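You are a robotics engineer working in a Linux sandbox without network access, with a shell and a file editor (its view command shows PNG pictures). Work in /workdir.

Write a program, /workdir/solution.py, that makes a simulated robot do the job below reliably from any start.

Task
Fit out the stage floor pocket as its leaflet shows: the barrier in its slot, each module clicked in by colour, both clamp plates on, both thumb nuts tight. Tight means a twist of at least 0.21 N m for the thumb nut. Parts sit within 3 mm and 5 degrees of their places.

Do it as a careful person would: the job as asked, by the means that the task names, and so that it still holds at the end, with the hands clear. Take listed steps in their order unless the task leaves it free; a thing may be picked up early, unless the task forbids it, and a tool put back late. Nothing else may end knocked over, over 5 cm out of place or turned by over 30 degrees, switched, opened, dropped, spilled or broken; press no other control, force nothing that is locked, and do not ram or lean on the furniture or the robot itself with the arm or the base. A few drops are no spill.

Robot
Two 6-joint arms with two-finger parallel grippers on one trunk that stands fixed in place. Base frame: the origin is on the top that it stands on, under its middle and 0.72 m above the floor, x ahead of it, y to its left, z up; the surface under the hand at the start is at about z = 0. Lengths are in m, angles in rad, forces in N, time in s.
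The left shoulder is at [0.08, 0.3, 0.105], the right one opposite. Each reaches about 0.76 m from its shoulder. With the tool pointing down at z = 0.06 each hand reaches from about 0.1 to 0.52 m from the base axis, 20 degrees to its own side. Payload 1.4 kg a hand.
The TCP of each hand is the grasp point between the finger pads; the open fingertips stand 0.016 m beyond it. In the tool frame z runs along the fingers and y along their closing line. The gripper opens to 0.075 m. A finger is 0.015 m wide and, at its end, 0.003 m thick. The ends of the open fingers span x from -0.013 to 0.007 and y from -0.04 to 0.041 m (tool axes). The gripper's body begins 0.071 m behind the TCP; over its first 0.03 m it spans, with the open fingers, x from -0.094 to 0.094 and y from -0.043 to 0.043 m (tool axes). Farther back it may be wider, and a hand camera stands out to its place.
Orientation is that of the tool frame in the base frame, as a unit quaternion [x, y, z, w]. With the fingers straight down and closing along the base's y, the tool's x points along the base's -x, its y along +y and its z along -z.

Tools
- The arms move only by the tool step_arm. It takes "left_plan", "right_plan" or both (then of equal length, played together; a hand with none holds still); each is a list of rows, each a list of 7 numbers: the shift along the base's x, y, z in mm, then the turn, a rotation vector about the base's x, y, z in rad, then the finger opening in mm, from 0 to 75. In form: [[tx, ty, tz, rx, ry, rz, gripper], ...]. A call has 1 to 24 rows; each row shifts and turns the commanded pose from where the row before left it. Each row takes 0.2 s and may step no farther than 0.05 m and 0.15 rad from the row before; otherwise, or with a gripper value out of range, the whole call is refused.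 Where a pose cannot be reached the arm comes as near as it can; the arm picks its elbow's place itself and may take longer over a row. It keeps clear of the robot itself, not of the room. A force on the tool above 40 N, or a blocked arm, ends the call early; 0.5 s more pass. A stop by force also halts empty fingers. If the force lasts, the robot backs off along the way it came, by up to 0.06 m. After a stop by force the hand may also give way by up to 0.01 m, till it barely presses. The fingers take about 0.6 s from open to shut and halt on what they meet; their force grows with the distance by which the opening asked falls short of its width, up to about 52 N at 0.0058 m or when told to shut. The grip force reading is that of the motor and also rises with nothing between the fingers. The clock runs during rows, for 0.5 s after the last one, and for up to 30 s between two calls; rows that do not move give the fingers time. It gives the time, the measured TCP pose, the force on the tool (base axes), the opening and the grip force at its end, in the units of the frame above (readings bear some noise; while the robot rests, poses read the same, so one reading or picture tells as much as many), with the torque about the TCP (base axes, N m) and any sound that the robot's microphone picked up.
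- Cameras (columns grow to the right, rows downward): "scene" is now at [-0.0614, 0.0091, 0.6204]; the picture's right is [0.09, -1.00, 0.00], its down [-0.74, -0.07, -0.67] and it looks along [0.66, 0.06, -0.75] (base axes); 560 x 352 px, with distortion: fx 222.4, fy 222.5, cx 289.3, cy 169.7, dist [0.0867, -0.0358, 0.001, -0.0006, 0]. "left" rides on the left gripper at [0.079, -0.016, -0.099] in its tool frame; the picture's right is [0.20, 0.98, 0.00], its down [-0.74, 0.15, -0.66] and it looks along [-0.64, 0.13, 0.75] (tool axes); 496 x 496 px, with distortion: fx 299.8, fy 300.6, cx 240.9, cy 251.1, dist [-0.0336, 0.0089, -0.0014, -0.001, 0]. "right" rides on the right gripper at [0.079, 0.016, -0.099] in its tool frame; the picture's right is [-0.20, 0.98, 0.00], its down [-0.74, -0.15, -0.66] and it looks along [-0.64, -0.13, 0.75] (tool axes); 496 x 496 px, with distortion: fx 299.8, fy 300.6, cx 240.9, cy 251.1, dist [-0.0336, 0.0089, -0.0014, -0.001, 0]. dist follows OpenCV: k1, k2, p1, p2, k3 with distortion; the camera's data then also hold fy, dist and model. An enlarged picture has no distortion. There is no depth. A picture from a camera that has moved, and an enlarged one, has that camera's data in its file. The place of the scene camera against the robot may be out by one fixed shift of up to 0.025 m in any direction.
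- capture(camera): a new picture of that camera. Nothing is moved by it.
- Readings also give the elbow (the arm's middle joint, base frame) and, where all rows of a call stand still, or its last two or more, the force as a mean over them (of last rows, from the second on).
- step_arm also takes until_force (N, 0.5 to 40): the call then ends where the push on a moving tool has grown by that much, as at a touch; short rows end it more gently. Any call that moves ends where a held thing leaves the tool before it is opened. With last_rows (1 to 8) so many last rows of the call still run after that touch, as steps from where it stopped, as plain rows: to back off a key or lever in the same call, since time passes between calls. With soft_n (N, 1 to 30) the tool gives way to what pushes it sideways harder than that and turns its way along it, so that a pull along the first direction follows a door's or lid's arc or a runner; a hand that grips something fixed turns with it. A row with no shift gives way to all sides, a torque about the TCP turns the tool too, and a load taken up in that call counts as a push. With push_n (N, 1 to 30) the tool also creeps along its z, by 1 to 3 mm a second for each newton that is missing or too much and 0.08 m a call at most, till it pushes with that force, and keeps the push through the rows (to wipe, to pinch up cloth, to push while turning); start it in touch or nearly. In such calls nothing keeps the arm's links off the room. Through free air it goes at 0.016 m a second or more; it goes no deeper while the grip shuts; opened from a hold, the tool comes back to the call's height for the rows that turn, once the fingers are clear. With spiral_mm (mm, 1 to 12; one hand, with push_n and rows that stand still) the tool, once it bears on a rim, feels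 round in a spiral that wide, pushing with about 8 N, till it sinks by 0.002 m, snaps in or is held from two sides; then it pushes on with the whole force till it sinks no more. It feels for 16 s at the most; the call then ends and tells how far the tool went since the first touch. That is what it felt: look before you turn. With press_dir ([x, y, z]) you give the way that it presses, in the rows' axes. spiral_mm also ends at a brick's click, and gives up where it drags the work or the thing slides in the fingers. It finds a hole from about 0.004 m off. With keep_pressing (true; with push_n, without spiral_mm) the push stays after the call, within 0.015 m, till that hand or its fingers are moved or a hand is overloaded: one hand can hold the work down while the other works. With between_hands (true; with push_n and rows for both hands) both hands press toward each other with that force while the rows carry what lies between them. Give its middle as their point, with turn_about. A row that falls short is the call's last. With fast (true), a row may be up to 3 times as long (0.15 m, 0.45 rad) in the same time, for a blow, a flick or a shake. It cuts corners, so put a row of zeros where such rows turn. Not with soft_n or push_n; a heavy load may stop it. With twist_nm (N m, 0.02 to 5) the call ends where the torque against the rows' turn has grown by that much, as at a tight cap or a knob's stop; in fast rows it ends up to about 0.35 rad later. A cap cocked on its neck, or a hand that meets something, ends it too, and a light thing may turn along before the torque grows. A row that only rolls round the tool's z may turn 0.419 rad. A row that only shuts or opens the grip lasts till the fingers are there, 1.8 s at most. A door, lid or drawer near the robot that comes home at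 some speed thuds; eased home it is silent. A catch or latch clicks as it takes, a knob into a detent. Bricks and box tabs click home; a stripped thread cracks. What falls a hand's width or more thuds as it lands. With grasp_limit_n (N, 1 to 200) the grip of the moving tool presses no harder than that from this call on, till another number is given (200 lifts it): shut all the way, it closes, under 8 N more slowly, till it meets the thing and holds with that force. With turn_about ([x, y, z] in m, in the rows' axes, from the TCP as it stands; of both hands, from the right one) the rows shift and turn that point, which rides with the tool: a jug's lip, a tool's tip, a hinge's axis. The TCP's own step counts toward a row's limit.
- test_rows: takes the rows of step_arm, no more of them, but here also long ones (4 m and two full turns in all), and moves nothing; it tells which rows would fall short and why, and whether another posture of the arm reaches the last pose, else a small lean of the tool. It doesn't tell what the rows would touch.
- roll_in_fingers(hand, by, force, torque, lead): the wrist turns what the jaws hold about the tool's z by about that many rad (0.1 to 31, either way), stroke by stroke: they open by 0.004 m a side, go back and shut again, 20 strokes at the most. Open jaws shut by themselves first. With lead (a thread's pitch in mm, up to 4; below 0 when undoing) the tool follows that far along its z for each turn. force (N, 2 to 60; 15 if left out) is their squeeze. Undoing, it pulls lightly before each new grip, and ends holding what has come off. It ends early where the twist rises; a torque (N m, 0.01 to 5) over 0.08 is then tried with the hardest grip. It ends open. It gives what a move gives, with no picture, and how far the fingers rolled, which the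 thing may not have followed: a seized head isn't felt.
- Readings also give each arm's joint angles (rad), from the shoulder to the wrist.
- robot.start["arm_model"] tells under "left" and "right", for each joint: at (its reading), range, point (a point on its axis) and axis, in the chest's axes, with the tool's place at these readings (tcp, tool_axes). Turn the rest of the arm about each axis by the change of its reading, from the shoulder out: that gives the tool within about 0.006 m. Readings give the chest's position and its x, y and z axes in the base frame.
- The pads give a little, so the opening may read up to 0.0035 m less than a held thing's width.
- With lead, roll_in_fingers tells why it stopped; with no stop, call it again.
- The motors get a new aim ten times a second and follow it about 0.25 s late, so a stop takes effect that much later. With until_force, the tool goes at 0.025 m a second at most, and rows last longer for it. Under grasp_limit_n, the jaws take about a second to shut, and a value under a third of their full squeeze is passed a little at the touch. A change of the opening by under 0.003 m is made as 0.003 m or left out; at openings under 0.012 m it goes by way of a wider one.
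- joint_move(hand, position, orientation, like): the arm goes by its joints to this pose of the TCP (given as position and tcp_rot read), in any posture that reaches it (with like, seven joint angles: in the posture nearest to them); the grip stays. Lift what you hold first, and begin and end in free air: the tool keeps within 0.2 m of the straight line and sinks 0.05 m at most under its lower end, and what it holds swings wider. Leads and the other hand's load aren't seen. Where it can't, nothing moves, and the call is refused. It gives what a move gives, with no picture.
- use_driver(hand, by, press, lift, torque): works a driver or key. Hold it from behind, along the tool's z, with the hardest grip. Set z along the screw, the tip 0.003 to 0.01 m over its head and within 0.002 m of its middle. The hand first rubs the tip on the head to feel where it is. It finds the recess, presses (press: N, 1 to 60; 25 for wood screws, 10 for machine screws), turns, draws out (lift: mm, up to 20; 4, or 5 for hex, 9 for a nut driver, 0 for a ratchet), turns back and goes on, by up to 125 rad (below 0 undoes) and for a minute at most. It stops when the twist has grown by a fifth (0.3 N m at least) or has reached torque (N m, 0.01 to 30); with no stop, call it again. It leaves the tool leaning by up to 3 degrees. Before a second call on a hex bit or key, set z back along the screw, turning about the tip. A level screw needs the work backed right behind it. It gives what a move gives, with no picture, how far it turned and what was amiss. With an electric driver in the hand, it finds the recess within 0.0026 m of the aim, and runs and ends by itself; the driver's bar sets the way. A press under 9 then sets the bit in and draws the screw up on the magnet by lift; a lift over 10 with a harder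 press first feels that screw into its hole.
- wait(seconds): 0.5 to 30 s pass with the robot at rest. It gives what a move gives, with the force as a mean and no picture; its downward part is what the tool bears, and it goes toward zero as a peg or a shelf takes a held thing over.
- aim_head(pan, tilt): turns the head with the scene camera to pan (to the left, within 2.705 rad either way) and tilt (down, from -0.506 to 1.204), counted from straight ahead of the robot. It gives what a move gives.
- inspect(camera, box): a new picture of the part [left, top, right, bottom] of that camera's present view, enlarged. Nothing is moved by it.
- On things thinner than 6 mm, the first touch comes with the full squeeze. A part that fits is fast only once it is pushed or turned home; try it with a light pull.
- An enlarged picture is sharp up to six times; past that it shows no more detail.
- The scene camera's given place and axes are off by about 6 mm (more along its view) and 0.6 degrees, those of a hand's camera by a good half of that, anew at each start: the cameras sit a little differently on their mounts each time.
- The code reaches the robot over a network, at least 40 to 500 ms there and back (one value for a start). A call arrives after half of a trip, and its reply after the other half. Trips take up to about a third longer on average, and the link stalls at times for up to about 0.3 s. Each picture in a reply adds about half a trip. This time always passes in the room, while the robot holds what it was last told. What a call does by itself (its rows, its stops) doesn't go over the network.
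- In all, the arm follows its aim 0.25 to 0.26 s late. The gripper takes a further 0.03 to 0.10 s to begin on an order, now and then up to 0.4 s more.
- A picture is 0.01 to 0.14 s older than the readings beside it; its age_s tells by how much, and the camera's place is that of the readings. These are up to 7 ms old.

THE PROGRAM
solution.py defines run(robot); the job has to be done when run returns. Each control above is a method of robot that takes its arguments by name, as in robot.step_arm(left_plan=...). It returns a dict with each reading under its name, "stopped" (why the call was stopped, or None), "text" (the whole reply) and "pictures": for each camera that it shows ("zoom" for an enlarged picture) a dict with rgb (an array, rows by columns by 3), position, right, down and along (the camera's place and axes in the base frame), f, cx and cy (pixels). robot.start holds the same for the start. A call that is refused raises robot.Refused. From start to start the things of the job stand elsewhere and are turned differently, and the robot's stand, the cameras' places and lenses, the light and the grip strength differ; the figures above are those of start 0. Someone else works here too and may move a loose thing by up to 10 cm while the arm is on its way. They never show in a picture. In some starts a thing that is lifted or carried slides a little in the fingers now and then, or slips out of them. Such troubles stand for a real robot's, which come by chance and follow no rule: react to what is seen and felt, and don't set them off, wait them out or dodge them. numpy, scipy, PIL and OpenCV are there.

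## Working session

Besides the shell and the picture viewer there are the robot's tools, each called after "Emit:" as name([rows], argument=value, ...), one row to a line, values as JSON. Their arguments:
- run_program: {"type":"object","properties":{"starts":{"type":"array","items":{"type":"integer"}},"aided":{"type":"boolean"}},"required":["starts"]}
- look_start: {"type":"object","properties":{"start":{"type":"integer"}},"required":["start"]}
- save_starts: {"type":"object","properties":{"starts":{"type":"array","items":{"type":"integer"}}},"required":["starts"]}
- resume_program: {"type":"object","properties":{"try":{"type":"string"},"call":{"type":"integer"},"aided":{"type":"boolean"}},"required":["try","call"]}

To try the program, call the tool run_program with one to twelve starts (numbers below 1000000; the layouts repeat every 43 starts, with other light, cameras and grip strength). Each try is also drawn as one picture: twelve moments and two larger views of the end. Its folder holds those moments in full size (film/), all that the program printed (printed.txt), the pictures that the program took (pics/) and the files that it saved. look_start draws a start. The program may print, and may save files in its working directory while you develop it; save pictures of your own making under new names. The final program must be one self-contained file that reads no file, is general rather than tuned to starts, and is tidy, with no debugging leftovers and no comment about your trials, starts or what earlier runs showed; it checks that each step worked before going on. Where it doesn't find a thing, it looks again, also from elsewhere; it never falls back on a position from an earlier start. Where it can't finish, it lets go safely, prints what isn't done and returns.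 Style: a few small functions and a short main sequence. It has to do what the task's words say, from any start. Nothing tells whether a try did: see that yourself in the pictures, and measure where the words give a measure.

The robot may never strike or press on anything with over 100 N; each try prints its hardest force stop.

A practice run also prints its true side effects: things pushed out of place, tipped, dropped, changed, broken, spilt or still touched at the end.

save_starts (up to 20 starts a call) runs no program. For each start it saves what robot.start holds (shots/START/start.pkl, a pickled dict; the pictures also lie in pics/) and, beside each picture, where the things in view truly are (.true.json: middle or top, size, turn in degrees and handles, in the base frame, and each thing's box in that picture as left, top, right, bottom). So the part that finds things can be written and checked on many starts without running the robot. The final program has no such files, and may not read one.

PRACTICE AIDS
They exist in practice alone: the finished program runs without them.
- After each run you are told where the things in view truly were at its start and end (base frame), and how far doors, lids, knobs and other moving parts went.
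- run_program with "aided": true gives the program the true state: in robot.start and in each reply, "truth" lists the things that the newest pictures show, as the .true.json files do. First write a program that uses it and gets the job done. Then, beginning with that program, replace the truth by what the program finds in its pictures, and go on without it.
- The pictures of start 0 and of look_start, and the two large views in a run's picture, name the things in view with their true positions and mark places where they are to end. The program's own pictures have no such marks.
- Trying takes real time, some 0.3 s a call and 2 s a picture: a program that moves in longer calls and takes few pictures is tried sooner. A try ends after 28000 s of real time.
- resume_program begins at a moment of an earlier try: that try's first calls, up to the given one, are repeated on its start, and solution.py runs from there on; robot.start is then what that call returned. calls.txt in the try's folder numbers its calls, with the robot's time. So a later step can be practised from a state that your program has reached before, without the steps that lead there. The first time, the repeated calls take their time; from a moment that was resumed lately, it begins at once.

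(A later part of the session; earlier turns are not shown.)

```bash
cd /workdir; cat src/a_geometry.py src/b_parts.py src/c_vision.py
```

```text
"""Fit out the stage floor pocket: barrier, eight modules, two clamp plates, two thumb nuts.

Lengths are in mm. Poses are 4 x 4 matrices in the pocket's frame unless said otherwise: its origin
is on the table under the pocket's middle, x runs along it to the right, y away from the yellow edge.
The head camera maps the parts; the hand cameras guide every grip and every fit.
"""
import collections
import contextlib
import functools
import itertools
import re

import cv2
import numpy as np
from numpy.linalg import inv, norm
from scipy.optimize import least_squares
from scipy.spatial import ConvexHull, KDTree
from scipy.spatial.transform import Rotation

# ---------------------------------------------------------------- geometry

X, Y, Z = np.eye(3)
DEG = np.pi / 180


class Trouble(Exception):
    """A step did not work out."""


class Impasse(Exception):
    """The job cannot go on."""


class Jam(Trouble):
    """A part, still in the hand, did not go in."""


def pose(place=(0, 0, 0), turn=(0, 0, 0)):
    T = np.eye(4)
    T[:3, :3] = cv2.Rodrigues(np.array(turn, float))[0]
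    T[:3, 3] = place
    return T


def turn_of(T):
    return Rotation.from_matrix(T[:3, :3]).as_rotvec()


def turn_about(point, turn):
    return pose(point, turn) @ pose(-np.asarray(point, float))


def carry(T, points):
    return np.asarray(points, float) @ T[:3, :3].T + T[:3, 3]


def change(A, B):
    """Shift and turn that take pose A to pose B, in the axes both are given in."""
    return np.r_[B[:3, 3] - A[:3, 3], turn_of(B @ inv(A))]


def moved(T, step):
    return pose(step[:3]) @ turn_about(T[:3, 3], step[3:]) @ T


def raised(T, height):
    return pose(height * Z) @ T


def unit(v):
    return v / (norm(v, axis=-1, keepdims=True) + 1e-12)


def dot(a, b):
    return (a * b).sum(-1)


class Solid:
    """The convex hull of some corners, which may also offer edges for the cameras to match."""

    def __init__(self, corners, edges=None):
        self.corners = np.array(corners, float)
        self.planes = np.unique(ConvexHull(self.corners).equations.round(5), axis=0)
        self.edges = edges

    def distance(self, points):
        return (points @ self.planes[:, :3].T + self.planes[:, 3]).max(-1)

    def hides(self, eye, points, shrink):
        start = self.planes[:, :3] @ eye + self.planes[:, 3] + shrink
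        rate = (points - eye) @ self.planes[:, :3].T + 1e-9
        cut = -start / rate
        return np.where(rate < 0, cut, 0).max(1) < np.where(rate > 0, cut, 1).min(1).clip(max=1)

    def probes(self, step):
        """Points on the edges and diagonals, for testing against other solids."""
        pairs = itertools.combinations(self.corners, 2)
        points = np.vstack([np.linspace(a, b, int(norm(a - b) / step) + 2) for a, b in pairs])
        points = points[self.distance(points) > -0.1]
        return points[np.unique((points / (step / 2)).round(), axis=0, return_index=True)[1]]


def line(a, b, step=3.0):
    """Edge samples from a to b, as rows of a point and a direction."""
    a, b = np.array(a, float), np.array(b, float)
    count = max(int(norm(b - a) / step), 1)
    share = (np.arange(count) + 0.5) / count
    return np.c_[a + share[:, None] * (b - a), np.tile(unit(b - a), (count, 1))]


def chain(points, step=3.0):
    return np.vstack([line(a, b, step) for a, b in zip(points, points[1:])])


def circle(x, y, z, radius, count=24):
    angle = np.linspace(0, 2 * np.pi, count + 1)
    return np.c_[x + radius * np.cos(angle), y + radius * np.sin(angle), np.full(count + 1, z)]


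def ring(x, y, z, radius, count=24):
    return chain(circle(x, y, z, radius / np.cos(np.pi / count), count), 99)


def oblong(x, y, z, width, depth):
    signs = (-1, -1), (1, -1), (1, 1), (-1, 1), (-1, -1)
    return np.array([(x + a * width / 2, y + b * depth / 2, z) for a, b in signs])


def box(low, high, rounding=None, step=3.0):
    """A box; given the rounding of its edges, these are matched in pictures."""
    middle, half = np.add(high, low) / 2, np.subtract(high, low) / 2

    def edges(eye):
        found = []
        for along, first, second in (X, Y, Z), (Y, Z, X), (Z, X, Y):
            for a, b in itertools.product((first, -first), (second, -second)):
                spine = middle + (a + b) * (half - rounding)
                fronts = [(eye - spine) @ face > 0 for face in (a, b)]
                if any(fronts):
                    out = unit(a + b if all(fronts) else np.cross(along, eye - spine))
                    at = spine + rounding * out * np.sign(out @ (a + b))
                    found.append(line(at - along * (half - rounding), at + along * (half - rounding), step))
        return np.vstack(found) if found else np.zeros((0, 6))

    signs = np.array(list(itertools.product((-1, 1), repeat=3)))
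    cuts = 0.6 * rounding * (1 - np.eye(3)) if rounding else [0]
    return Solid(np.vstack([middle + signs * (half - cut) for cut in cuts]), None if rounding is None else edges)


def rod(x, y, low, high, radius, matched=False):
    """An upright cylinder; if matched, its flanks and its upper rim are matched in pictures."""
    def edges(eye):
        toward = np.r_[eye[:2] - (x, y), 0]
        near = min(radius / (norm(toward) + 1e-9), 1)
        sides = [radius * (near * unit(toward) + s * np.sqrt(1 - near ** 2) * np.cross(Z, unit(toward)))
                 for s in (-1, 1)]
        flanks = [line(side + (x, y, low), side + (x, y, high), 2) for side in sides]
        return np.vstack(flanks + [ring(x, y, high, radius)])

    corners = [circle(x, y, z, radius, 12)[1:] for z in (low, high)]
    return Solid(np.vstack(corners), edges if matched else None)


class Shape:
    """Solids with their drawn lines, the flat patches that lack their colour, and sides that are blank."""

    def __init__(self, solids, marks=(), patches=(), blanks=()):
        self.solids, self.marks, self.patches, self.blanks = solids, list(marks), patches, blanks
        self.corners = np.vstack([solid.corners for solid in solids])
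        self.middle = (self.corners.min(0) + self.corners.max(0)) / 2
        self.radius = norm(self.corners - self.middle, axis=1).max()
        self.area = ConvexHull(self.corners).area / 4

    def hides(self, eye, points, shrink=0.6):
        return np.any([solid.hides(eye, points, shrink) for solid in self.solids], axis=0)

    def edges(self, eye):
        found = np.vstack(self.marks + [solid.edges(eye) for solid in self.solids if solid.edges])
        return found[~self.hides(eye, found[:, :3])]

    def distance(self, points):
        return np.min([solid.distance(points) for solid in self.solids], axis=0)

    def probes(self):
        return np.vstack([solid.probes(max(9, self.radius / 14)) for solid in self.solids])
# ---------------------------------------------------------------- the parts and the robot's shape

FLOOR, DECK, SHOULDER, STUD_TOP, ROW = 24, 43.5, 60, 86, 46
COLUMNS = -98, -42, 42, 98
LABELS = {ROW: ("orange", "white", "white", "orange"), -ROW: ("red", "blue", "yellow", "green")}


def star(z, angles=range(0, 361, 6)):
    """The outline of a thumb nut's six lobes."""
    angle = np.array(angles) * DEG
    radius = 13.8 + 1.7 * np.cos(6 * angle)
    return np.c_[radius * np.cos(angle), radius * np.sin(angle), np.full(len(angle), z)]


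STUDS = Shape([rod(0, y, *size) for y in LABELS for size in ((DECK, SHOULDER, 8), (SHOULDER, STUD_TOP, 4))])
POCKET = Shape(
    [box((-135, -80, 3), (135, 80, DECK), 0, 5)] + STUDS.solids,
    [chain(oblong(0, 0, DECK, 201.6, 5.6), 5), line((-135, -70, DECK), (135, -70, DECK), 5)]
    + [chain(oblong(x, y, DECK, 35.6, 35.6), 4) for x in COLUMNS for y in LABELS]
    + [chain(oblong(x, y, DECK, 32, 12), 4) for x in COLUMNS for y in (-20, 20)])
WALLS = Shape(
    [box((-135, -80, 0), (135, 80, FLOOR))]
    + [box((-135, s * y, 0), (135, s * end, DECK)) for s in (-1, 1) for y, end in ((3, 28), (64, 80))]
    + [box((x - half, s * 28, 0), (x + half, s * 64, DECK))
       for s in (-1, 1) for x, half in ((-125, 10), (-70, 10), (0, 24), (70, 10), (125, 10))])
MODULE = Shape(
    [box((-17, -17, 1.8), (17, 17, 35.8), 1.7, 2.5), box((-15.5, -15.5, 0), (15.5, 15.5, 1.8)),
     rod(0, 0, 35.8, 44.2, 14, True), rod(0, 0, 44.2, 46, 12.2)],
    [chain(oblong(0, 0, 0, 31, 31)), ring(0, 0, 46, 10.5)],
    [(oblong(0, 0, 0, 31, 31), -Z), (circle(0, 0, 46, 10.5), Z)],
    [pose(turn=k * np.pi / 2 * Z) @ pose((17, 0, 19), np.pi / 2 * Y) for k in range(4)])
WHITE_MODULE = Shape(MODULE.solids, MODULE.marks[:1], MODULE.patches[:1], MODULE.blanks)
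BARRIER = Shape([box((-100, -2, 0), (100, 2, 42), 0)])
PLATE = Shape([box((-125, -24, 0), (125, 24, 7), 0, 4)],
              [ring(x, 0, 7, 15) for x in COLUMNS] + [ring(0, 0, 7, 4.75, 12)],
              [(circle(x, 0, 7, 14), Z) for x in COLUMNS])
NUT = Shape(
    [Solid(np.vstack([star(z, np.add((-30, -6, 6, 30), lobe + end)) for z in (6.5, 18) for end in (0, 180)]))
     for lobe in (0, 60, 120)] + [rod(0, 0, 0, 6.5, 8.5)],
    [chain(star(18), 99), chain(star(6.5), 99), ring(0, 0, 18, 5.2, 16), ring(0, 0, 0, 5.2, 16), ring(0, 0, 0, 8.5)],
    [(circle(0, 0, 18, 5.2), Z), (circle(0, 0, 0, 5.2), -Z)])
BLOCK = Shape([box((-60, -20, -6), (60, 20, 14))])
BATTENS = Shape([box((x - 8, -30, -16), (x + 8, 30, 0)) for x in (-72, 72)])
LEAFLET = Shape([Solid([(x, y, z) for x in (-210, 210) for y, z in ((0, 0), (140, 265), (193, 0))])])

# A finger in the tool's axes, y counted outward from the jaw: its outline, and slices through it.
FINGER_OUTLINE = ((-49.8, 3.2, -32), (-27.6, 1.4, -8), (-7.3, 1, 16), (4.7, 1, 16), (4.7, 3.8, 16),
                  (5.1, 8.5, -12), (5.3, 23.3, -48))
FINGER_SLICES = ((16, -8, 7, 4), (-12, -31, 7, 9), (-48, -66, 7, 24), (-71, -90, 7, 32))
PALM = [box((-94, -45, -98), (10, 45, -71)), rod(-44, 0, -200, -98, 34)]
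HAND_EXTREMES = [(x, y, z) for x, z, half in ((-94, -71, 45), (-78, -200, 20), (97, -86, 30)) for y in (-half, half)]
POST = Shape([rod(-25, 0, 0, 25, 60), rod(-35, 0, 25, 300, 28)])
ARM_FOOT = Shape([box((-38, -100, 0), (38, 100, 4)), rod(0, 0, 0, 140, 42)])
UPPER_ARM = Shape([rod(0, 0, -30, 300, 42)])
FOREARM = Shape([box((-40, -40, 20), (280, 40, 100))])


@functools.lru_cache(None)
def hand_shape(side, gap):
    """Fingers, palm and camera in the tool's frame."""
    fingers = [Solid([(x, s * (gap / 2 + y), z) for z, back, front, thick in pair
                      for x in (back, front) for y in (0, thick)])
               for s in (-1, 1) for pair in zip(FINGER_SLICES, FINGER_SLICES[1:])]
    camera = box((64, -16 * side - 14, -120), (97, -16 * side + 14, -86))
    return Shape(fingers + PALM + [camera])


class Thing:
    """A shape at a pose."""
    colour = None

    def __init__(self, shape, at):
        self.shape, self.at = shape, at

    def middle(self):
        return carry(self.at, self.shape.middle)

    def heights(self):
        return carry(self.at, self.shape.corners)[:, 2]


def gap_between(first, second, enough=30):
    """How far two things are apart, up to that much; below zero where they overlap."""
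    for a, b in (first, second), (second, first):
        points = carry(inv(b.at) @ a.at, a.shape.probes)
        near = ((points > b.shape.corners.min(0) - enough) & (points < b.shape.corners.max(0) + enough)).all(1)
        if near.any():
            enough = max(min(enough, b.shape.distance(points[near]).min()), -5)
    return enough


def hidden(eye, points, things, shrink=-0.8):
    mask = np.zeros(len(points), bool)
    for thing in things:
        back = inv(thing.at)
        mask |= thing.shape.hides(carry(back, eye), carry(back, points), shrink)
    return mask


class Assembly:
    """Things that are matched to a picture as one."""
    middle = np.zeros(3)

    def __init__(self, things):
        self.things, self.eye, self.found = things, np.zeros(3), None

    def edges(self, eye):
        if norm(eye - self.eye) > 3:
            self.eye, self.found = eye, np.vstack([self.edges_of(thing, eye) for thing in self.things])
        return self.found

    def edges_of(self, thing, eye):
        edges = thing.shape.edges(carry(inv(thing.at), eye))
        edges = np.c_[carry(thing.at, edges[:, :3]), edges[:, 3:] @ thing.at[:3, :3].T]
        return edges[~hidden(eye, edges[:, :3], [other for other in self.things if other is not thing], 0.3)]


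def grip(tips, yaw, pitch, deeper=None):
    """A tool pose, turned and then pitched about its closing line.

    The fingertips reach down to that point, or else pass through it by so much.
    """
    over = 7 * abs(np.sin(pitch * DEG)) if deeper is None else 0
    turned = pose(tips + over * Z, yaw * DEG * Z) @ pose(turn=pitch * DEG * Y)
    return turned @ pose((16 - (deeper or 0)) * Z, np.pi * X)


def either_way(*sizes):
    return sorted({sign * size for size in sizes for sign in (1, -1)})


def tumbles(tips, leans, repeat):
    return [(tip, lean, repeat) for tip in tips for lean in leans]


class Part(Thing):
    """A thing to be fitted.

    rests: how it is laid out, each as (turn about x, turn about y, yaw that repeats it), in degrees.
    falls: how else it may lie on the table. askew: how it may lie on or against other things.
    sides: which of its axes may point up when it is laid on its side.
    stand: what it is laid out on, and laid_at: how high.
    grips: tool poses in its frame by which it can be fitted. shifts: those by which it can only be moved.
    lift: how far above its seat the fitting begins. turns: in how many ways it goes into its seat.
    relief: how well a hand camera tells its height. certain: the support from which on a match is believed.
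    worth_a_relay: the cost of a direct move above which it is rather laid down and gripped anew.
    """
    stand, laid_at, sides, relief, certain, worth_a_relay = None, 0, [], 1, 0.48, 18

    def __init__(self, shape, colour):
        super().__init__(shape, None)
        self.colour, self.tip = colour, np.zeros(3)
        self.seat = self.under = self.source = self.fell = None

    def __str__(self):
        return f"{self.colour} {type(self).__name__.lower()}"

    def width(self, hold):
        return np.ptp(self.shape.corners @ hold[:3, 1])

    def ways(self, fallen):
        """How it may lie on the table, each with its height."""
        laid_out = [(*way, self.laid_at) for way in self.rests]
        return laid_out + [(*way, 0) for way in self.falls] * fallen

    def put(self, at):
        """Note where the part lies, and its stand if it still lies on that."""
        self.at = at
        if self.stand and self.source is None and abs(at[2, 3] - self.laid_at) < 1 and at[2, 2] > 0.999:
            self.under = Thing(self.stand, at)

    def lose(self, near):
        self.at, self.fell = None, near

    def lies_squarely(self):
        return np.abs(self.at[2, :3]).max() > 0.9999 and self.heights().min() < self.laid_at + 1


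class Barrier(Part):
    rests, falls, stand, laid_at, lift, turns = [(0, 0, 180)], [(90, 0, 180), (0, 0, 180)], BLOCK, 6, 30, 2
< truncated lines 367-397 >
...art):
    rests, falls, lift, turns = [(0, 0, 60)], [(90, 0, 360), (180, 0, 60)], 30, 12
    askew = tumbles((0, 180), [0], 60) + tumbles(np.arange(22.5, 180, 22.5), (0, 25), 360)
    sides = [Y, -Y]
    grips = [grip((0, 0, 6), yaw, pitch) for yaw in range(0, 360, 60) for pitch in either_way(0, 10, 20)]
    shifts = ([grip((0, 0, 3), yaw, pitch) for yaw in range(0, 360, 30) for pitch in either_way(30, 38)]
              + [grip((0, 0, 11), yaw, pitch, 1) for yaw in range(0, 360, 30)
                 for pitch in either_way(45, 60, 90, 120, 135, 165)])
# ---------------------------------------------------------------- pictures

# Where each paint lies, from glare to shade, in the plane of log(red / green) and log(blue / green).
PAINTS = {"red": ((0.62, -0.05), (0.85, -0.2), (1.5, -0.25)),
          "orange": ((0.32, -0.2), (0.6, -0.42), (0.8, -0.8), (0.9, -1.8)),
          "yellow": ((0.1, -0.55), (0.3, -1.2), (0.35, -2.5)),
          "green": ((-0.18, -0.15), (-1, -0.55)),
          "blue": ((-0.09, 0.3), (-0.3, 0.55), (-0.8, 0.75)),
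          "purple": ((0.13, 0.25), (0.4, 0.8)),
          "grey": ((0, 0), (0.07, -0.1)),
          "wood": ((0.14, -0.23), (0.23, -0.35))}


@functools.lru_cache(None)
def paint_chart(paint):
    """Over that plane: from 1 where this paint is clearly the nearest, to -1 where another is."""
    cells = (np.stack(np.mgrid[:256, :256], -1) - 128) / 50
    tracks = {name: chain(np.c_[track, np.zeros(len(track))], 0.03)[:, :2] for name, track in PAINTS.items()}
    apart = {name: KDTree(track).query(cells)[0] for name, track in tracks.items()}
    own = apart.pop(paint)
    return np.clip((np.min(list(apart.values()), axis=0) - own) / 0.08, -1, 1).astype(np.float32)


class View:
    """A picture, its lens, and the camera's pose: as the robot gives it, and as best known."""

    def __init__(self, picture):
        axes = np.array([picture["right"], picture["down"], picture["along"]]).T
        self.given = pose(np.array(picture["position"]) * 1000, turn_of(axes))
        self.at = self.given
        self.focal = np.array([picture["f"], picture.get("fy", picture["f"])])
        self.centre = np.array([picture["cx"], picture["cy"]])
        self.distortion = np.array(picture.get("dist", np.zeros(5)), float)
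        self.rgb = cv2.GaussianBlur(picture["rgb"].astype(np.float32), (0, 0), 0.7)
        self.size = np.array(self.rgb.shape[1::-1])
        self.tint = np.ones(3)

    def votes(self, colour):
        """For each pixel: from 1 if it shows that colour, to -1 if it does not."""
        if colour in PAINTS:
            logs = np.log(self.rgb / self.tint.astype(np.float32) + 6)
            cells = np.clip((logs[..., ::2] - logs[..., 1:2]) * 50 + 128.5, 0, 255).astype(np.uint8)
            return paint_chart(colour)[cells[..., 0], cells[..., 1]]
        light = self.rgb.mean(2)
        light = light / np.median(np.r_[light[self.votes("wood") > 0], 130])
        return np.minimum(self.votes("grey"), 5 * (light - 0.6 if colour == "white" else 0.95 - light)).clip(-1, 1)

    def pixels(self, points):
        local = carry(inv(self.at), points)
        flat = np.clip(local[..., :2] / np.maximum(local[..., 2:], 1), -1.5, 1.5)
        x, y = flat[..., 0], flat[..., 1]
        k1, k2, p1, p2, k3 = self.distortion
        r = x * x + y * y
        bent = x * k + 2 * p1 * x * y + p2 * (r + 2 * x * x), y * k + 2 * p2 * x * y + p1 * (r + 2 * y * y)
        return np.stack(bent, -1) * self.focal + self.centre

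    def on_level(self, pixel, height):
        """The point at that height which the pixel shows."""
        flat = (np.reshape(pixel, (1, 1, 2)) - self.centre) / self.focal
        ray = self.at[:3, :3] @ np.r_[cv2.undistortPoints(flat, np.eye(3), self.distortion).ravel(), 1]
        return self.at[:3, 3] + ray * (height - self.at[2, 3]) / min(ray[2], -0.05)

    def within(self, pixels, margin=3):
        return ((pixels > margin) & (pixels < self.size - 1 - margin)).all(-1)

    def scale(self, point):
        """Pixels to the millimetre at that point."""
        return self.focal[0] / max(carry(inv(self.at), point)[2], 30)


def sample(image, pixels):
    pixels = pixels.astype(np.float32)
    return cv2.remap(image, pixels[..., 0], pixels[..., 1], cv2.INTER_LINEAR, borderMode=cv2.BORDER_REPLICATE)


def polygons(view, shape, at):
    """Pixel outlines of the shape's solids, and of those patches that face the camera."""
    back = inv(view.at) @ at
    solids = []
    for solid in shape.solids:
        corners = solid.corners if carry(back, solid.corners)[:, 2].min() > 30 else solid.probes(8)
        pixels = view.pixels(carry(at, corners[carry(back, corners)[:, 2] > 10]))
        solids += [cv2.convexHull(pixels.astype(np.float32))[:, 0]] if len(pixels) else []
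    eye = inv(back)[:3, 3]
    return solids, [view.pixels(carry(at, rim)) for rim, out in shape.patches if (eye - rim[0]) @ out > 0]


def fill(canvas, outlines, value=1, origin=0, zoom=1):
    for outline in outlines:
        cv2.fillConvexPoly(canvas, ((outline - origin) * zoom * 8).astype(np.int32), value, cv2.LINE_8, 3)
    return canvas


def covered(view, things):
    """The pixels that these things may cover."""
    canvas = (view.rgb.max(2) < 1).astype(np.uint8)
    for thing in things:
        fill(canvas, polygons(view, thing.shape, thing.at)[0])
    return cv2.dilate(canvas, np.ones((5, 5), np.uint8)) > 0


def match_outline(view, votes, shape, at, slide):
    """Slide the shape's silhouette over votes for (1) and against (-1) its colour, up to that far."""
    middle = carry(at, shape.middle)
    zoom = min(1, (20 + shape.radius / 4) / shape.radius / view.scale(middle))
    solids, patches = polygons(view, shape, at)
    if not solids:
        return Match(at)
    low, high = np.vstack(solids).min(0) - 5 / zoom, np.vstack(solids).max(0) + 5 / zoom
    width, height = np.clip((high - low) * zoom + 1, 1, 400).astype(int)
    whole = fill(np.zeros((height, width), np.float32), solids, 1, low, zoom)
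    painted = fill(whole.copy(), patches, 0, low, zoom)
    border = cv2.dilate(whole, np.ones((7, 7), np.uint8)) - whole
    play = int(slide * view.scale(middle) * zoom) + 1
    window = cv2.warpAffine(votes, np.c_[np.eye(2) * zoom, play - low * zoom], (width + 2 * play, height + 2 * play))
    kernel = (painted - 0.5 * border) / float(shape.area * (view.scale(middle) * zoom) ** 2)
    _, score, _, place = cv2.minMaxLoc(cv2.matchTemplate(window, kernel, cv2.TM_CCORR))
    seen_at = view.on_level(view.pixels(middle) + (np.array(place) - play) / zoom, middle[2])
    return Match(pose(seen_at - middle) @ at, score)


def shown_edges(view, shape, at, others):
    """The shape's edge samples that should show: points, pixels, and directions across them."""
    edges = shape.edges(carry(inv(at), view.at[:3, 3]))
    points, ahead = carry(at, edges[:, :3]), carry(at, edges[:, :3] + 0.2 * edges[:, 3:])
    pixels = view.pixels(points)
    along = unit(view.pixels(ahead) - pixels)
    keep = view.within(pixels) & (carry(inv(view.at), points)[:, 2] > 15)
    keep[keep] = ~hidden(view.at[:3, 3], points[keep], others)
    return points[keep], pixels[keep], along[keep] @ np.array([[0, 1], [-1, 0]])


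def steps_across(view, pixels, across, reach):
    """Where, and how strongly, the colour steps within reach across each edge sample."""
    offsets = np.arange(-reach - 1, reach + 1.1, 0.5)
    track = pixels[:, None] + offsets[:, None] * across[:, None]
    along = across[:, None] @ np.array([[0, 1], [-1, 0]])
    profile = sum(sample(view.rgb, track + k * along) for k in (-1.2, 0, 1.2)) / 3
    slope = norm(profile[:, 2:] - profile[:, :-2], axis=2)
    before, here, after = slope[:, :-2], slope[:, 1:-1], slope[:, 2:]
    strength = here / np.sqrt(profile[:, 2:-2].mean(2) + 20)
    place = offsets[2:-2] + 0.25 * (before - after) / np.minimum(before - 2 * here + after, -1e-6)
    return place, np.where((here > before) & (here >= after), np.clip(strength - 0.25, 0, 1), 0)


class Match:
    """A pose fitted to a picture, how well the picture bears it out, and on how many edge samples."""

    def __init__(self, at, support=0.0, count=0):
        self.at, self.support, self.count = at, support, count

    def __lt__(self, other):
        return self.support < other.support


def match_edges(view, shape, guess, doubt, others=(), reach=6, start=None, pivot=None):
    """Fit a pose to the picture's edges. Doubt is the guess's spread: three shifts, three turns."""
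    pivot = carry(guess, shape.middle) if pivot is None else pivot
    doubt = np.asarray(doubt, float)
    doubt = np.diag(doubt) if doubt.ndim == 1 else doubt
    prior = inv(doubt @ doubt.T)
    at = guess if start is None else start
    while True:
        points, pixels, across = shown_edges(view, shape, at, others)
        if len(points) < 12:
            return Match(guess)
        place, strength = steps_across(view, pixels, across, reach)
        centre = carry(at @ inv(guess), pivot)
        rate = np.stack([dot(view.pixels(points + 0.1 * axis) - pixels, across) / 0.1 for axis in (X, Y, Z)], 1)
        rate = np.c_[rate, np.cross(points - centre, rate)]
        strayed = np.r_[centre - pivot, turn_of(at @ inv(guess))]
        step, rows = np.zeros(6), np.arange(len(points))
        for width in reach / 2, reach / 3, reach / 4:
            weights = strength * np.exp(-0.5 * ((place - (rate @ step)[:, None]) / width) ** 2)
            best = weights.argmax(1)
            weight, wanted = weights[rows, best], place[rows, best]
            weighted = rate.T * weight / max(width, 1) ** 2
            step = np.linalg.solve(weighted @ rate + prior, weighted @ wanted - prior @ strayed)
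        at = pose(step[:3]) @ turn_about(centre, step[3:]) @ at
        if reach <= 2:
            near = np.abs(wanted - rate @ step) < 1
            return Match(at, np.mean(near * np.minimum(4 * strength[rows, best], 1)), len(points))
        reach = max(round(reach * 0.7), 2)


def seek_edges(view, shape, guess, doubt, others=(), pivot=None):
    """As match_edges, but first trying many poses within the doubt of the guess."""
    pivot = carry(guess, shape.middle) if pivot is None else pivot
    doubt = np.asarray(doubt, float)
    doubt = np.diag(doubt) if doubt.ndim == 1 else doubt
    points, pixels, across = shown_edges(view, shape, guess, others)
    if len(points) < 12:
        return Match(guess)
    chance = np.random.default_rng(0)
    some = chance.permutation(len(points))[:250]
    sector = np.round(np.arctan2(across[some, 1], across[some, 0]) / np.pi * 8).astype(int) % 8
    low, high = np.clip([pixels.min(0) - 100, pixels.max(0) + 100], 0, view.size - 1).astype(int)
    tone = np.sqrt(view.rgb[low[1]:high[1] + 1, low[0]:high[0] + 1] + 4)
    dx, dy = cv2.Sobel(tone, -1, 1, 0) / 8, cv2.Sobel(tone, -1, 0, 1) / 8
    slopes = np.minimum([norm(dx * np.cos(a) + dy * np.sin(a), axis=2)
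                         for a in np.arange(8, dtype=np.float32) * np.pi / 8], 0.8)
    slopes = np.maximum(slopes - 0.7 * np.roll(slopes, 4, 0) - 0.04, 0)
    trials = chance.normal(size=(2500, 6)) @ doubt.T
    for blur, spread in (4, 0.35), (3, 0.2), (2.5, 0.1), (1.5, 0):
        maps = np.array([cv2.GaussianBlur(slope, (0, 0), blur) for slope in slopes])
        score = []
        for batch in np.array_split(trials, len(trials) // 200):
            turns = Rotation.from_rotvec(batch[:, 3:]).as_matrix().transpose(0, 2, 1)
            pixels = view.pixels((points[some] - pivot) @ turns + pivot + batch[:, None, :3])
            column, row = (np.clip(pixels.round(), low, high) - low).astype(int).transpose(2, 0, 1)
            score += list((maps[sector, row, column] * view.within(pixels)).mean(1))
        best = trials[np.argsort(score)[:-13:-1]]
        trials = np.vstack([best, np.repeat(best, 70, 0) + spread * chance.normal(size=(840, 6)) @ doubt.T])
    starts = pose(best[0, :3]) @ turn_about(pivot, best[0, 3:]) @ guess, guess
    return max(match_edges(view, shape, guess, 2 * doubt, others, 4, start, pivot) for start in starts)


def seek_wider(view, shape, guess, doubt, others=(), pivot=None):
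    """As seek_edges, but going farther from the guess if nothing is found near it."""
    found = seek_edges(view, shape, guess, doubt, others, pivot)
    if found.support < 0.55:
        found = max(found, seek_edges(view, shape, guess, 4 * np.array(doubt), others, pivot))
    return found


def find_pocket(view, middle, reach, yaws):
    """The pocket's pose in the view's frame, by matching a drawing of it to the levelled picture."""
    cell, size = 4, 100
    steps = np.arange(-reach - 200, reach + 200, cell)
    grid = np.stack(np.meshgrid(middle[0] + steps, middle[1] + steps, [DECK], indexing="ij"), -1)
    level = sample(cv2.GaussianBlur(view.rgb, (0, 0), 0.6), view.pixels(grid[:, :, 0]))
    paints = {"orange": (235, 120, 50), "white": (240, 240, 240), "red": (200, 50, 45),
              "blue": (50, 90, 190), "yellow": (235, 205, 60), "green": (50, 145, 75)}
    drawing = [((0, 0, 270, 160), (150, 150, 150)), ((0, -75, 270, 10), paints["yellow"]), ((0, 0, 200, 5), (40,) * 3)]
    for y, colours in LABELS.items():
        for x, colour in zip(COLUMNS, colours):
            drawing += [((x, y, 36, 36), (55,) * 3), ((x, np.sign(y) * 20, 32, 12), paints[colour])]
    contrast = np.array([[0.33, 0.8, 0.5], [0.33, -0.8, 0.5], [0.33, 0, -1]], np.float32)
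    found = []
    for yaw in yaws:
        template = np.full((size, size, 3), (190, 155, 105), np.uint8)
        for (x, y, width, depth), paint in drawing:
            corners = carry(pose(turn=yaw * Z), oblong(x, y, 0, width, depth))[:, 1::-1] / cell + size // 2
            cv2.fillConvexPoly(template, (corners * 16).astype(np.int32), paint, cv2.LINE_8, 4)
        fine = [cv2.GaussianBlur(a, (0, 0), 1) - cv2.GaussianBlur(a, (0, 0), 6)
                for a in (level @ contrast, template.astype(np.float32) @ contrast)]
        _, score, _, (column, row) = cv2.minMaxLoc(cv2.matchTemplate(*fine, cv2.TM_CCOEFF_NORMED))
        found.append((score, yaw, *grid[row + size // 2, column + size // 2, 0, :2]))
    score, yaw, x, y = max(found)
    return Match(pose((x, y, 0), yaw * Z), score)


def stitch(tiles):
    """One picture from enlarged parts of the same view; black where none of them reaches."""
    focal = tiles[0]["f"]
    spans = [(np.array([(0, 0), tile["rgb"].shape[1::-1]]) - (tile["cx"], tile["cy"])) * focal / tile["f"]
             for tile in tiles]
    low, high = np.min(spans, (0, 1)), np.max(spans, (0, 1))
    width, height = (high - low).astype(int)
    canvas = np.zeros((height, width, 3), np.uint8)
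    for tile, span in zip(tiles, spans):
        warp = np.c_[np.eye(2) * focal / tile["f"], span[0] - low]
        cv2.warpAffine(tile["rgb"], warp, (width, height), canvas, cv2.INTER_CUBIC, cv2.BORDER_TRANSPARENT)
    return dict(tiles[0], rgb=canvas, cx=-low[0], cy=-low[1])
```

```bash
cd /workdir; sed -n 175,218p src/b_parts.py; cat src/d_arm.py src/e_way.py
```

```text
    def lies_squarely(self):
        return np.abs(self.at[2, :3]).max() > 0.9999 and self.heights().min() < self.laid_at + 1


class Barrier(Part):
    rests, falls, stand, laid_at, lift, turns = [(0, 0, 180)], [(90, 0, 180), (0, 0, 180)], BLOCK, 6, 30, 2
    askew, sides = tumbles(range(0, 180, 30), either_way(0, 9, 18), 180), [Y, -Y]
    certain, worth_a_relay = 0.38, 1000
    grips = [grip((x, 0, 25), yaw, pitch) for x, yaw in ((45, 0), (-45, 180)) for pitch in (0, 12, -12, 24)]
    shifts = [pose((x, 0, 21), face * np.pi / 2 * X) @ grip((0, 0, -0.8), yaw, pitch)
              for x in either_way(40, 65) for face in (1, -1) for yaw in (0, 180) for pitch in either_way(0, 18, 36)]

    @property
    def relief(self):
        return 1 if self.at is None or abs(self.at[2, 2]) < 0.9 else 0.04


class Module(Part):
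    rests, falls, lift, turns = [(0, 0, 90), (90, 0, 360)], [(180, 0, 90)], 28, 4
    askew = tumbles((0, 180), [0], 90) + tumbles(np.arange(22.5, 180, 22.5), (-22, 0, 22, 45), 360)
    sides = [X, Y, -X, -Y]
    grips = [grip((0, 0, 23), yaw, pitch) for yaw in range(0, 360, 90) for pitch in either_way(0, 9, 18)]
    shifts = ([grip((0, 0, 18), yaw, pitch, 3) for yaw in range(0, 360, 90)
               for pitch in either_way(40, 45, 50, 60, 75, 90, 105, 120, 135, 160)]
              + [pose(23 * Z, yaw * DEG * Z) @ pose(turn=np.pi / 2 * X) @ grip((0, 0, 0), flip, pitch, 4)
                 for yaw in range(0, 360, 90) for flip in (0, 180) for pitch in either_way(0, 15, 30, 45)])


class Plate(Part):
    rests, falls, stand, laid_at, lift, turns = [(0, 0, 180)], [(0, 0, 180)], BATTENS, 16, 36, 2
    askew, certain = tumbles(either_way(0, 20, 40), either_way(0, 9, 18), 180), 0.72
    grips = [grip((0, 0, z), yaw, pitch) for z in (-3, 1.2) for yaw in (0, 180) for pitch in either_way(0, 12, 24)]
    shifts = [grip((x, 0, z), yaw, pitch) for x in either_way(0, 20, 45, 70) for z in (-3, 1.2) for yaw in (0, 180)
              for pitch in either_way(0, 18, 30, 38)]


class Nut(Part):
    rests, falls, lift, turns = [(0, 0, 60)], [(90, 0, 360), (180, 0, 60)], 30, 12
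    askew = tumbles((0, 180), [0], 60) + tumbles(np.arange(22.5, 180, 22.5), (0, 25), 360)
    sides = [Y, -Y]
    grips = [grip((0, 0, 6), yaw, pitch) for yaw in range(0, 360, 60) for pitch in either_way(0, 10, 20)]
    shifts = ([grip((0, 0, 3), yaw, pitch) for yaw in range(0, 360, 30) for pitch in either_way(30, 38)]
              + [grip((0, 0, 11), yaw, pitch, 1) for yaw in range(0, 360, 30)
                 for pitch in either_way(45, 60, 90, 120, 135, 165)])
# ---------------------------------------------------------------- the arms

SIDES = {"left": 1, "right": -1}
LOW = np.array([-2.4, -1.3, 0.7, -1.45, 0.15, -2.0])
HIGH = np.array([1.5, 1.9, 2.95, 1.485, 2.99, 2.0])
FRICTION = np.array([0.38, 1.1, 1.05, 1.05, 1.05, 0.85]) * DEG
STIFFNESS = np.array([80, 80, 80, 80, 12, 12]) * 1000.0
OFFSET_DOUBT = np.r_[15, 15, np.full(6, 2.5 * DEG)]
PLAY_DOUBT = np.r_[1, 1, 1, np.full(3, 0.3 * DEG)]
PARKED = np.array([-1.95, 0.15, 1.55, 1.42, np.pi / 2, 0])


def links(side, q):
    """The frames of shoulder, elbow, wrist and tool in the robot's base frame."""
    shoulder = pose((60, 300 * side, 0), -side * q[0] * Z) @ pose((20, 0, 105), q[1] * Y)
    elbow = shoulder @ pose((0, 0, 264), (q[2] - np.pi / 2) * Y)
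    wrist = elbow @ pose((245, 0, 60), q[3] * Y)
    flange = wrist @ pose((74, 0, 0), side * (q[4] - np.pi / 2) * Z) @ pose((166.4, 0, 0), -side * q[5] * X)
    return shoulder, elbow, wrist, flange @ pose((0, 0, -44), np.pi / 2 * Y)


def joints_for(side, T):
    """The joint angles for one or many tool poses in the base frame, whatever the joints' limits."""
    x, y, z, place = (T[..., :3, k] for k in range(4))
    wrist = place - 44 * x - 166.4 * z - (60, 300 * side, 105)
    yaw = np.arctan2(wrist[..., 1], wrist[..., 0])
    out = np.stack([np.cos(yaw), np.sin(yaw), 0 * yaw], -1)
    pitch = np.arctan2(-z[..., 2], dot(z, out))
    up = out * np.sin(pitch)[..., None] + Z * np.cos(pitch)[..., None]
    far, high = dot(wrist, out) - 20 - 74 * np.cos(pitch), wrist[..., 2] + 74 * np.sin(pitch)
    forearm = np.hypot(245, 60)
    bend = np.arccos(np.clip((far ** 2 + high ** 2 - 264 ** 2 - forearm ** 2) / (2 * 264 * forearm), -1, 1))
    shoulder = np.arctan2(far, high) - np.arctan2(forearm * np.sin(bend), 264 + forearm * np.cos(bend))
    elbow = bend + np.arctan2(60, 245)
    lean = np.arcsin(np.clip(dot(z, np.cross(Z, out)), -1, 1))
    return np.stack([-side * yaw, shoulder, elbow, pitch - shoulder - elbow + np.pi / 2,
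                     np.pi / 2 + side * lean, -side * np.arctan2(dot(y, up), -dot(x, up))], -1)


class Arm:
    """One arm: moves it against its joints' friction, and knows where its hand truly is."""

    def __init__(self, robot, name, base):
        self.robot, self.name, self.side = robot, name, SIDES[name]
        self.base = self.rough_base = base
        self.sightings, self.spread = [], np.diag(OFFSET_DOUBT ** 2)
        self.offset, self.play, self.lead, self.lean = np.zeros((4, 6))
        self.opening, self.heard, self.shunned = 75, "", []
        self.held = self.held_gap = self.grasp = None
        self.read(robot.start)
        self.given_mount = inv(self.as_read(self.q)) @ View(robot.start["pictures"][name]).given
        self.mount, self.tint = self.given_mount, np.ones(3)

    def as_read(self, q):
        return links(self.side, q)[-1]

    def tool(self, q=None):
        return self.base @ self.as_read((self.q if q is None else q) + self.offset + self.play)

    def carried(self):
        return self.tool() @ self.grasp

    def solve(self, tool):
        return joints_for(self.side, inv(self.base) @ tool) - self.offset - self.play

    def reach(self, tool):
        """As solve, but where the wrist's range ends the tool leans outward about its TCP."""
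        axis = unit(np.cross(tool[:3, 3] - self.foot(), Z))
        for lean in np.arange(0, 70, 1.5) * DEG:
            q = self.solve(turn_about(tool[:3, 3], lean * axis) @ tool)
            if q[3] <= HIGH[3] and q[2] >= LOW[2]:
                break
        return np.clip(q, LOW, HIGH)

    def foot(self):
        return carry(self.base, (60, 300 * self.side, 0))

    def fixtures(self):
        feet = [Thing(ARM_FOOT, self.base @ pose((60, 300 * side, 0))) for side in SIDES.values()]
        return feet + [Thing(POST, self.base)]

    def read(self, reply):
        q = np.delete(reply[self.name + "_joint angles"], 2)
        place = self.as_read(q)[:3, 3]
        rate = np.array([self.as_read(q + 1e-4 * e)[:3, 3] - place for e in np.eye(6)]).T / 1e-4
        miss = np.array(reply[self.name + "_position"]) * 1000 - place
        self.q = q + rate.T @ np.linalg.solve(rate @ rate.T + 1e4 * np.eye(3), miss)
        self.gap = reply[self.name + "_finger_gap"] * 1000
        self.force = self.base[:3, :3] @ reply[self.name + "_contact_force"]  #dev
        self.moment = self.base[:3, :3] @ reply[self.name + "_moment"]  #dev
        self.reply = reply
        self.listen(reply)

    def listen(self, reply):
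        self.heard += " ".join(re.findall(r"heard: .*", reply["text"]))

    def rows(self, aims, opening):
        poses = [self.as_read(q) for q in [self.q + self.lead] + list(aims)]
        return [[*map(float, change(a, b)), float(opening)] for a, b in zip(poses, poses[1:])]

    def refusals(self, path, opening):
        """The places in a path of up to 24 postures at which the robot would keep from meeting itself."""
        reply = self.robot.test_rows(**{self.name + "_plan": self.rows(path, opening)})
        short = str(reply.get(self.name + " hand would fall short", ""))
        return [int(row) - 1 for row in re.findall(r"\d+", short.split("(")[0])]

    def send(self, aims, rests=0, **options):
        """Take the commanded joint angles through the aims; tells whether all rows were run."""
        steps = [self.q + self.lead]
        start = self.q  #dev
        for goal in aims:
            step = change(self.as_read(steps[-1]), self.as_read(goal))
            count = int(max(norm(step[:3]) / 40, norm(step[3:]) / 0.142, np.abs(goal - steps[-1]).max() / 0.142)) + 1
            steps += list(np.linspace(steps[-1], goal, count + 1)[1:])
        steps += steps[-1:] * rests
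        rows = self.rows(steps[1:], self.opening)
        for first in range(0, len(rows), 24):
            self.read(self.robot.step_arm(**{self.name + "_plan": rows[first:first + 24]}, **options))
            note("call", self, start, steps[-1], len(rows), options)  #dev
            halted = self.reply["stopped"] or any("reach" in key for key in self.reply)
            self.lead = np.zeros(6) if halted else steps[:first + 25][-1] - self.q
            if self.held and (self.gap < self.held_gap / 2 or "held thing left" in self.reply["text"]):
                self.lose()
            bent = re.search(r"row (\d+): joint 4 at its end", self.reply["text"])
            if bent and not self.reply["stopped"]:
                rest = np.array(steps[first + int(bent[1]):])
                rest[:, 3] = rest[:, 3].clip(max=min(rest[0, 3], self.q[3]) - 0.02)
                return rest[0, 3] > HIGH[3] - 0.15 and self.send(rest, **options)
            if halted:
                return False
        return True

    def take(self, part, across):
        """Note that the fingers have shut across the part, and so have squared and centred it."""
        grasp = inv(self.tool()) @ part.at
        self.held, self.held_gap = part, self.gap
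        self.grasp = turn_about(10 * Z, np.cross(grasp[:3, :3] @ across, Y)) @ grasp
        self.grasp[:3, 3] -= Y * (carry(self.grasp, part.shape.middle) @ Y)

    def lose(self):
        part, self.held, self.lean = self.held, None, np.zeros(6)
        part.lose(carry(self.carried(), part.shape.middle))
        raise Trouble(f"the {part} has slipped out of the fingers")

    def follow(self, path, rests=1, push=None, **options):
        """Take the joints themselves along the path, leading each by what its friction holds back.

        With a push (N), the hand is taken to be in touch, and comes to press so by the path's end.
        """
        q, lead, aims = self.q, np.clip(self.lead - self.lean, -FRICTION, FRICTION), []
        lean = np.zeros(6) if push is None else self.lean_for(path[-1], push)
        for goal, share in zip(path, np.linspace(0, 1, len(path) + 1)[1:]):
            moving = np.abs(goal - q) > 0.1 * DEG
            lead = np.where(moving, np.sign(goal - q) * FRICTION, lead)
            q = np.where(moving, goal, q)
            aims.append(q + lead + self.lean + share * (lean - self.lean))
        done = self.send(aims, rests, **options)
        if done and push is None:
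            self.lead = np.clip((self.lead + lead) / 2, -FRICTION, FRICTION)
        self.lean = lean * done
        return done

    def go(self, *tools, step=8, **options):
        """Move the tool in straight lines through these poses."""
        path = []
        for start, end in zip((self.tool(),) + tools, tools):
            path += straight(self, start, end, step)
        return self.follow(path, **options)

    def settle(self, tool):
        """Move the tool there, and make up for what the joints' friction leaves over."""
        for _ in range(3):
            if norm(change(tool, self.tool())[:3]) > 2.5:
                self.go(tool)

    def is_parked(self):
        return np.abs(self.q - PARKED).max() < 0.15

    def bring(self, *places, **options):
        """Move what the hand holds through these poses."""
        return self.go(*(at @ inv(self.grasp) for at in places), **options)

    def open(self, width):
        self.opening = float(np.clip(width, 0, 75))
        self.send([], 2)

    def lean_for(self, q, force):
        """How far the joints' aims must lie beyond q to press so with the fingertips, or with what they hold."""
        point = carry(self.grasp, self.held.tip) if self.held else 16 * Z
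        rate = np.array([carry(self.tool(q + 1e-4 * e) - self.tool(q), point) for e in np.eye(6)]) / 1e-4
        return rate @ force / STIFFNESS

    def relax(self):
        """Stop pressing."""
        self.send([self.q + self.lead / 2, self.q], 1)
        self.lean = np.zeros(6)

    def capture(self, box=None):
        """A picture from the hand camera, placed by the arm's readings at that moment."""
        reply = self.robot.inspect(camera=self.name, box=box) if box else self.robot.capture(camera=self.name)
        view = View(reply["pictures"]["zoom" if box else self.name])
        q = joints_for(self.side, view.given @ inv(self.given_mount))
        self.lead, self.q = self.lead + self.q - q, q
        self.listen(reply)
        view.at, view.tint = self.tool() @ self.mount, self.tint
        note("view", self, reply)  #dev
        return view

    def body(self):
        """The hand as it stands in its own camera's way."""
        return Thing(Shape(hand_shape(self.side, round(self.gap)).solids[:-1]), self.tool())

    def limbs(self):
        shoulder, elbow = links(self.side, self.q + self.offset)[:2]
        return [Thing(UPPER_ARM, self.base @ shoulder), Thing(FOREARM, self.base @ elbow), self.body()]

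    def camera_if(self, errors, q):
        return pose((*errors[:2], 0)) @ self.rough_base @ self.as_read(q + errors[2:]) @ self.mount

    def errors(self):
        return np.r_[(self.base - self.rough_base)[:2, 3], self.offset]

    def doubt(self):
        """How far the camera's pose may be out, as the root of its covariance."""
        errors = self.errors()
        rate = np.array([change(self.camera_if(errors, self.q), self.camera_if(errors + 1e-4 * e, self.q))
                         for e in np.eye(8)]).T / 1e-4
        return np.linalg.cholesky(rate @ self.spread @ rate.T + np.diag(PLAY_DOUBT ** 2))

    def learn(self, camera):
        """Take the camera's true pose: refit the joints' offsets to all such poses, and call the rest play."""
        self.sightings = [(q, at) for q, at in self.sightings if np.abs(q - self.q).max() > 0.25][-20:]
        self.sightings.append((self.q, camera))

        def misses(errors):
            return np.concatenate([errors / OFFSET_DOUBT] + [
                change(self.camera_if(errors, q), at) / PLAY_DOUBT for q, at in self.sightings])

        fit = least_squares(misses, self.errors(), x_scale=OFFSET_DOUBT, loss="soft_l1", f_scale=2, max_nfev=8)
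        self.base, self.offset = pose((*fit.x[:2], 0)) @ self.rough_base, fit.x[2:]
        self.spread = inv(fit.jac.T @ fit.jac)

    def trust(self, camera):
        self.play = joints_for(self.side, inv(self.base) @ camera @ inv(self.mount)) - self.q - self.offset

    def find_mount(self):
        """Find where the camera truly sits on the hand, from the outline of the open fingers."""
        view = self.capture()
        view.at = self.given_mount
        outline = [chain((np.add(FINGER_OUTLINE, (0, self.gap / 2, 0)) * (1, s, 1)), 2) for s in (-1, 1)]
        doubt = np.kron(np.eye(2), view.at[:3, :3]) * (2.5, 2.5, 4.5, 0.003, 0.003, 0.003)
        found = seek_edges(view, Shape(PALM, outline), np.eye(4), doubt, pivot=view.at[:3, 3])
        note("mount", self.name, found.support, change(self.given_mount, inv(found.at) @ self.given_mount))  #dev
        if found.support > 0.6:
            self.mount = inv(found.at) @ self.given_mount
        return found.support > 0.6
# ---------------------------------------------------------------- finding the way

def clearance(arm, q, things, gap=None, enough=30):
    """The least distance from the hand, and from what it holds, to the things, the robot and the table."""
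    tool = arm.tool(q)
    checks = [(Thing(hand_shape(arm.side, round(max(arm.opening, arm.gap) if gap is None else gap)), tool), [])]
    if arm.held and gap is None:
        upper_arm = Thing(UPPER_ARM, arm.base @ links(arm.side, q + arm.offset)[0])
        checks.append((Thing(arm.held.shape, tool @ arm.grasp), [upper_arm]))
    for body, more in checks:
        enough = min(enough, 2.5 * carry(body.at, body.shape.corners)[:, 2].min())
        for thing in things + arm.fixtures() + more:
            if norm(body.middle() - thing.middle()) < body.shape.radius + thing.shape.radius + enough:
                enough = min(enough, gap_between(body, thing, max(enough, 1)))
    return enough


def straight(arm, start, end, step=8):
    """Joint angles along a straight move of the tool."""
    whole = change(start, end)
    count = int(max(norm(whole[:3]), 150 * norm(whole[3:])) / step) + 1
    return [arm.reach(moved(start, whole * share)) for share in np.arange(1, count + 1) / count]


def way_out(arm, q, height, radius):
    """Joint angles from q on: straight up to that height, then in to that distance from the arm's foot."""
    start = arm.tool(q)
    over = raised(start, max(height - start[2, 3], 0))
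    out = (over[:3, 3] - arm.foot()) * (1, 1, 0)
    inside = pose(-unit(out) * max(norm(out) - radius, 0)) @ over
    return [q] + [q for a, b in ((start, over), (over, inside)) if norm(a - b) > 1 for q in straight(arm, a, b, 20)]


def thinned(path, count):
    return [path[k] for k in np.unique(np.linspace(0, len(path) - 1, count).round().astype(int))]


def route(arm, goal, things):
    """A way for the joints to the goal: up, across and down, as low and as direct as is safe."""
    tight = min(clearance(arm, q, things, enough=7) for q in (arm.q, goal))
    found = []
    for radius, height in itertools.product((900, 330, 230), (0, 90, 120, 150, 190, 250)):
        out, back = way_out(arm, arm.q, height, radius), way_out(arm, goal, height, radius)
        across = list(np.linspace(out[-1], back[-1], int(np.abs(back[-1] - out[-1]).max() / 0.08) + 2))
        room = 20
        for q in across:
            room = room if room < -3 else min(room, clearance(arm, q, things, enough=20))
        if room >= -3:
            scrape = tight - 2 - min(clearance(arm, q, things, enough=7) for q in out + back)
            path = out[1:-1] + across + back[-2::-1]
            if scrape < 5 and not arm.refusals(thinned(path, 24), arm.opening):
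                found.append((min(room, 20 if scrape <= 0 else -scrape), -len(found), path))
                if found[-1][0] >= 20:
                    break
    if not found:
        raise Trouble("there is no free way")
    note("route", arm.name, max(found)[0], radius, height)  #dev
    return max(found)[2]


def pointing_down(place, bearing):
    """The tool's pose with the fingers straight down and the camera on that side."""
    return pose(place, bearing * Z) @ pose(turn=np.pi * X)
```

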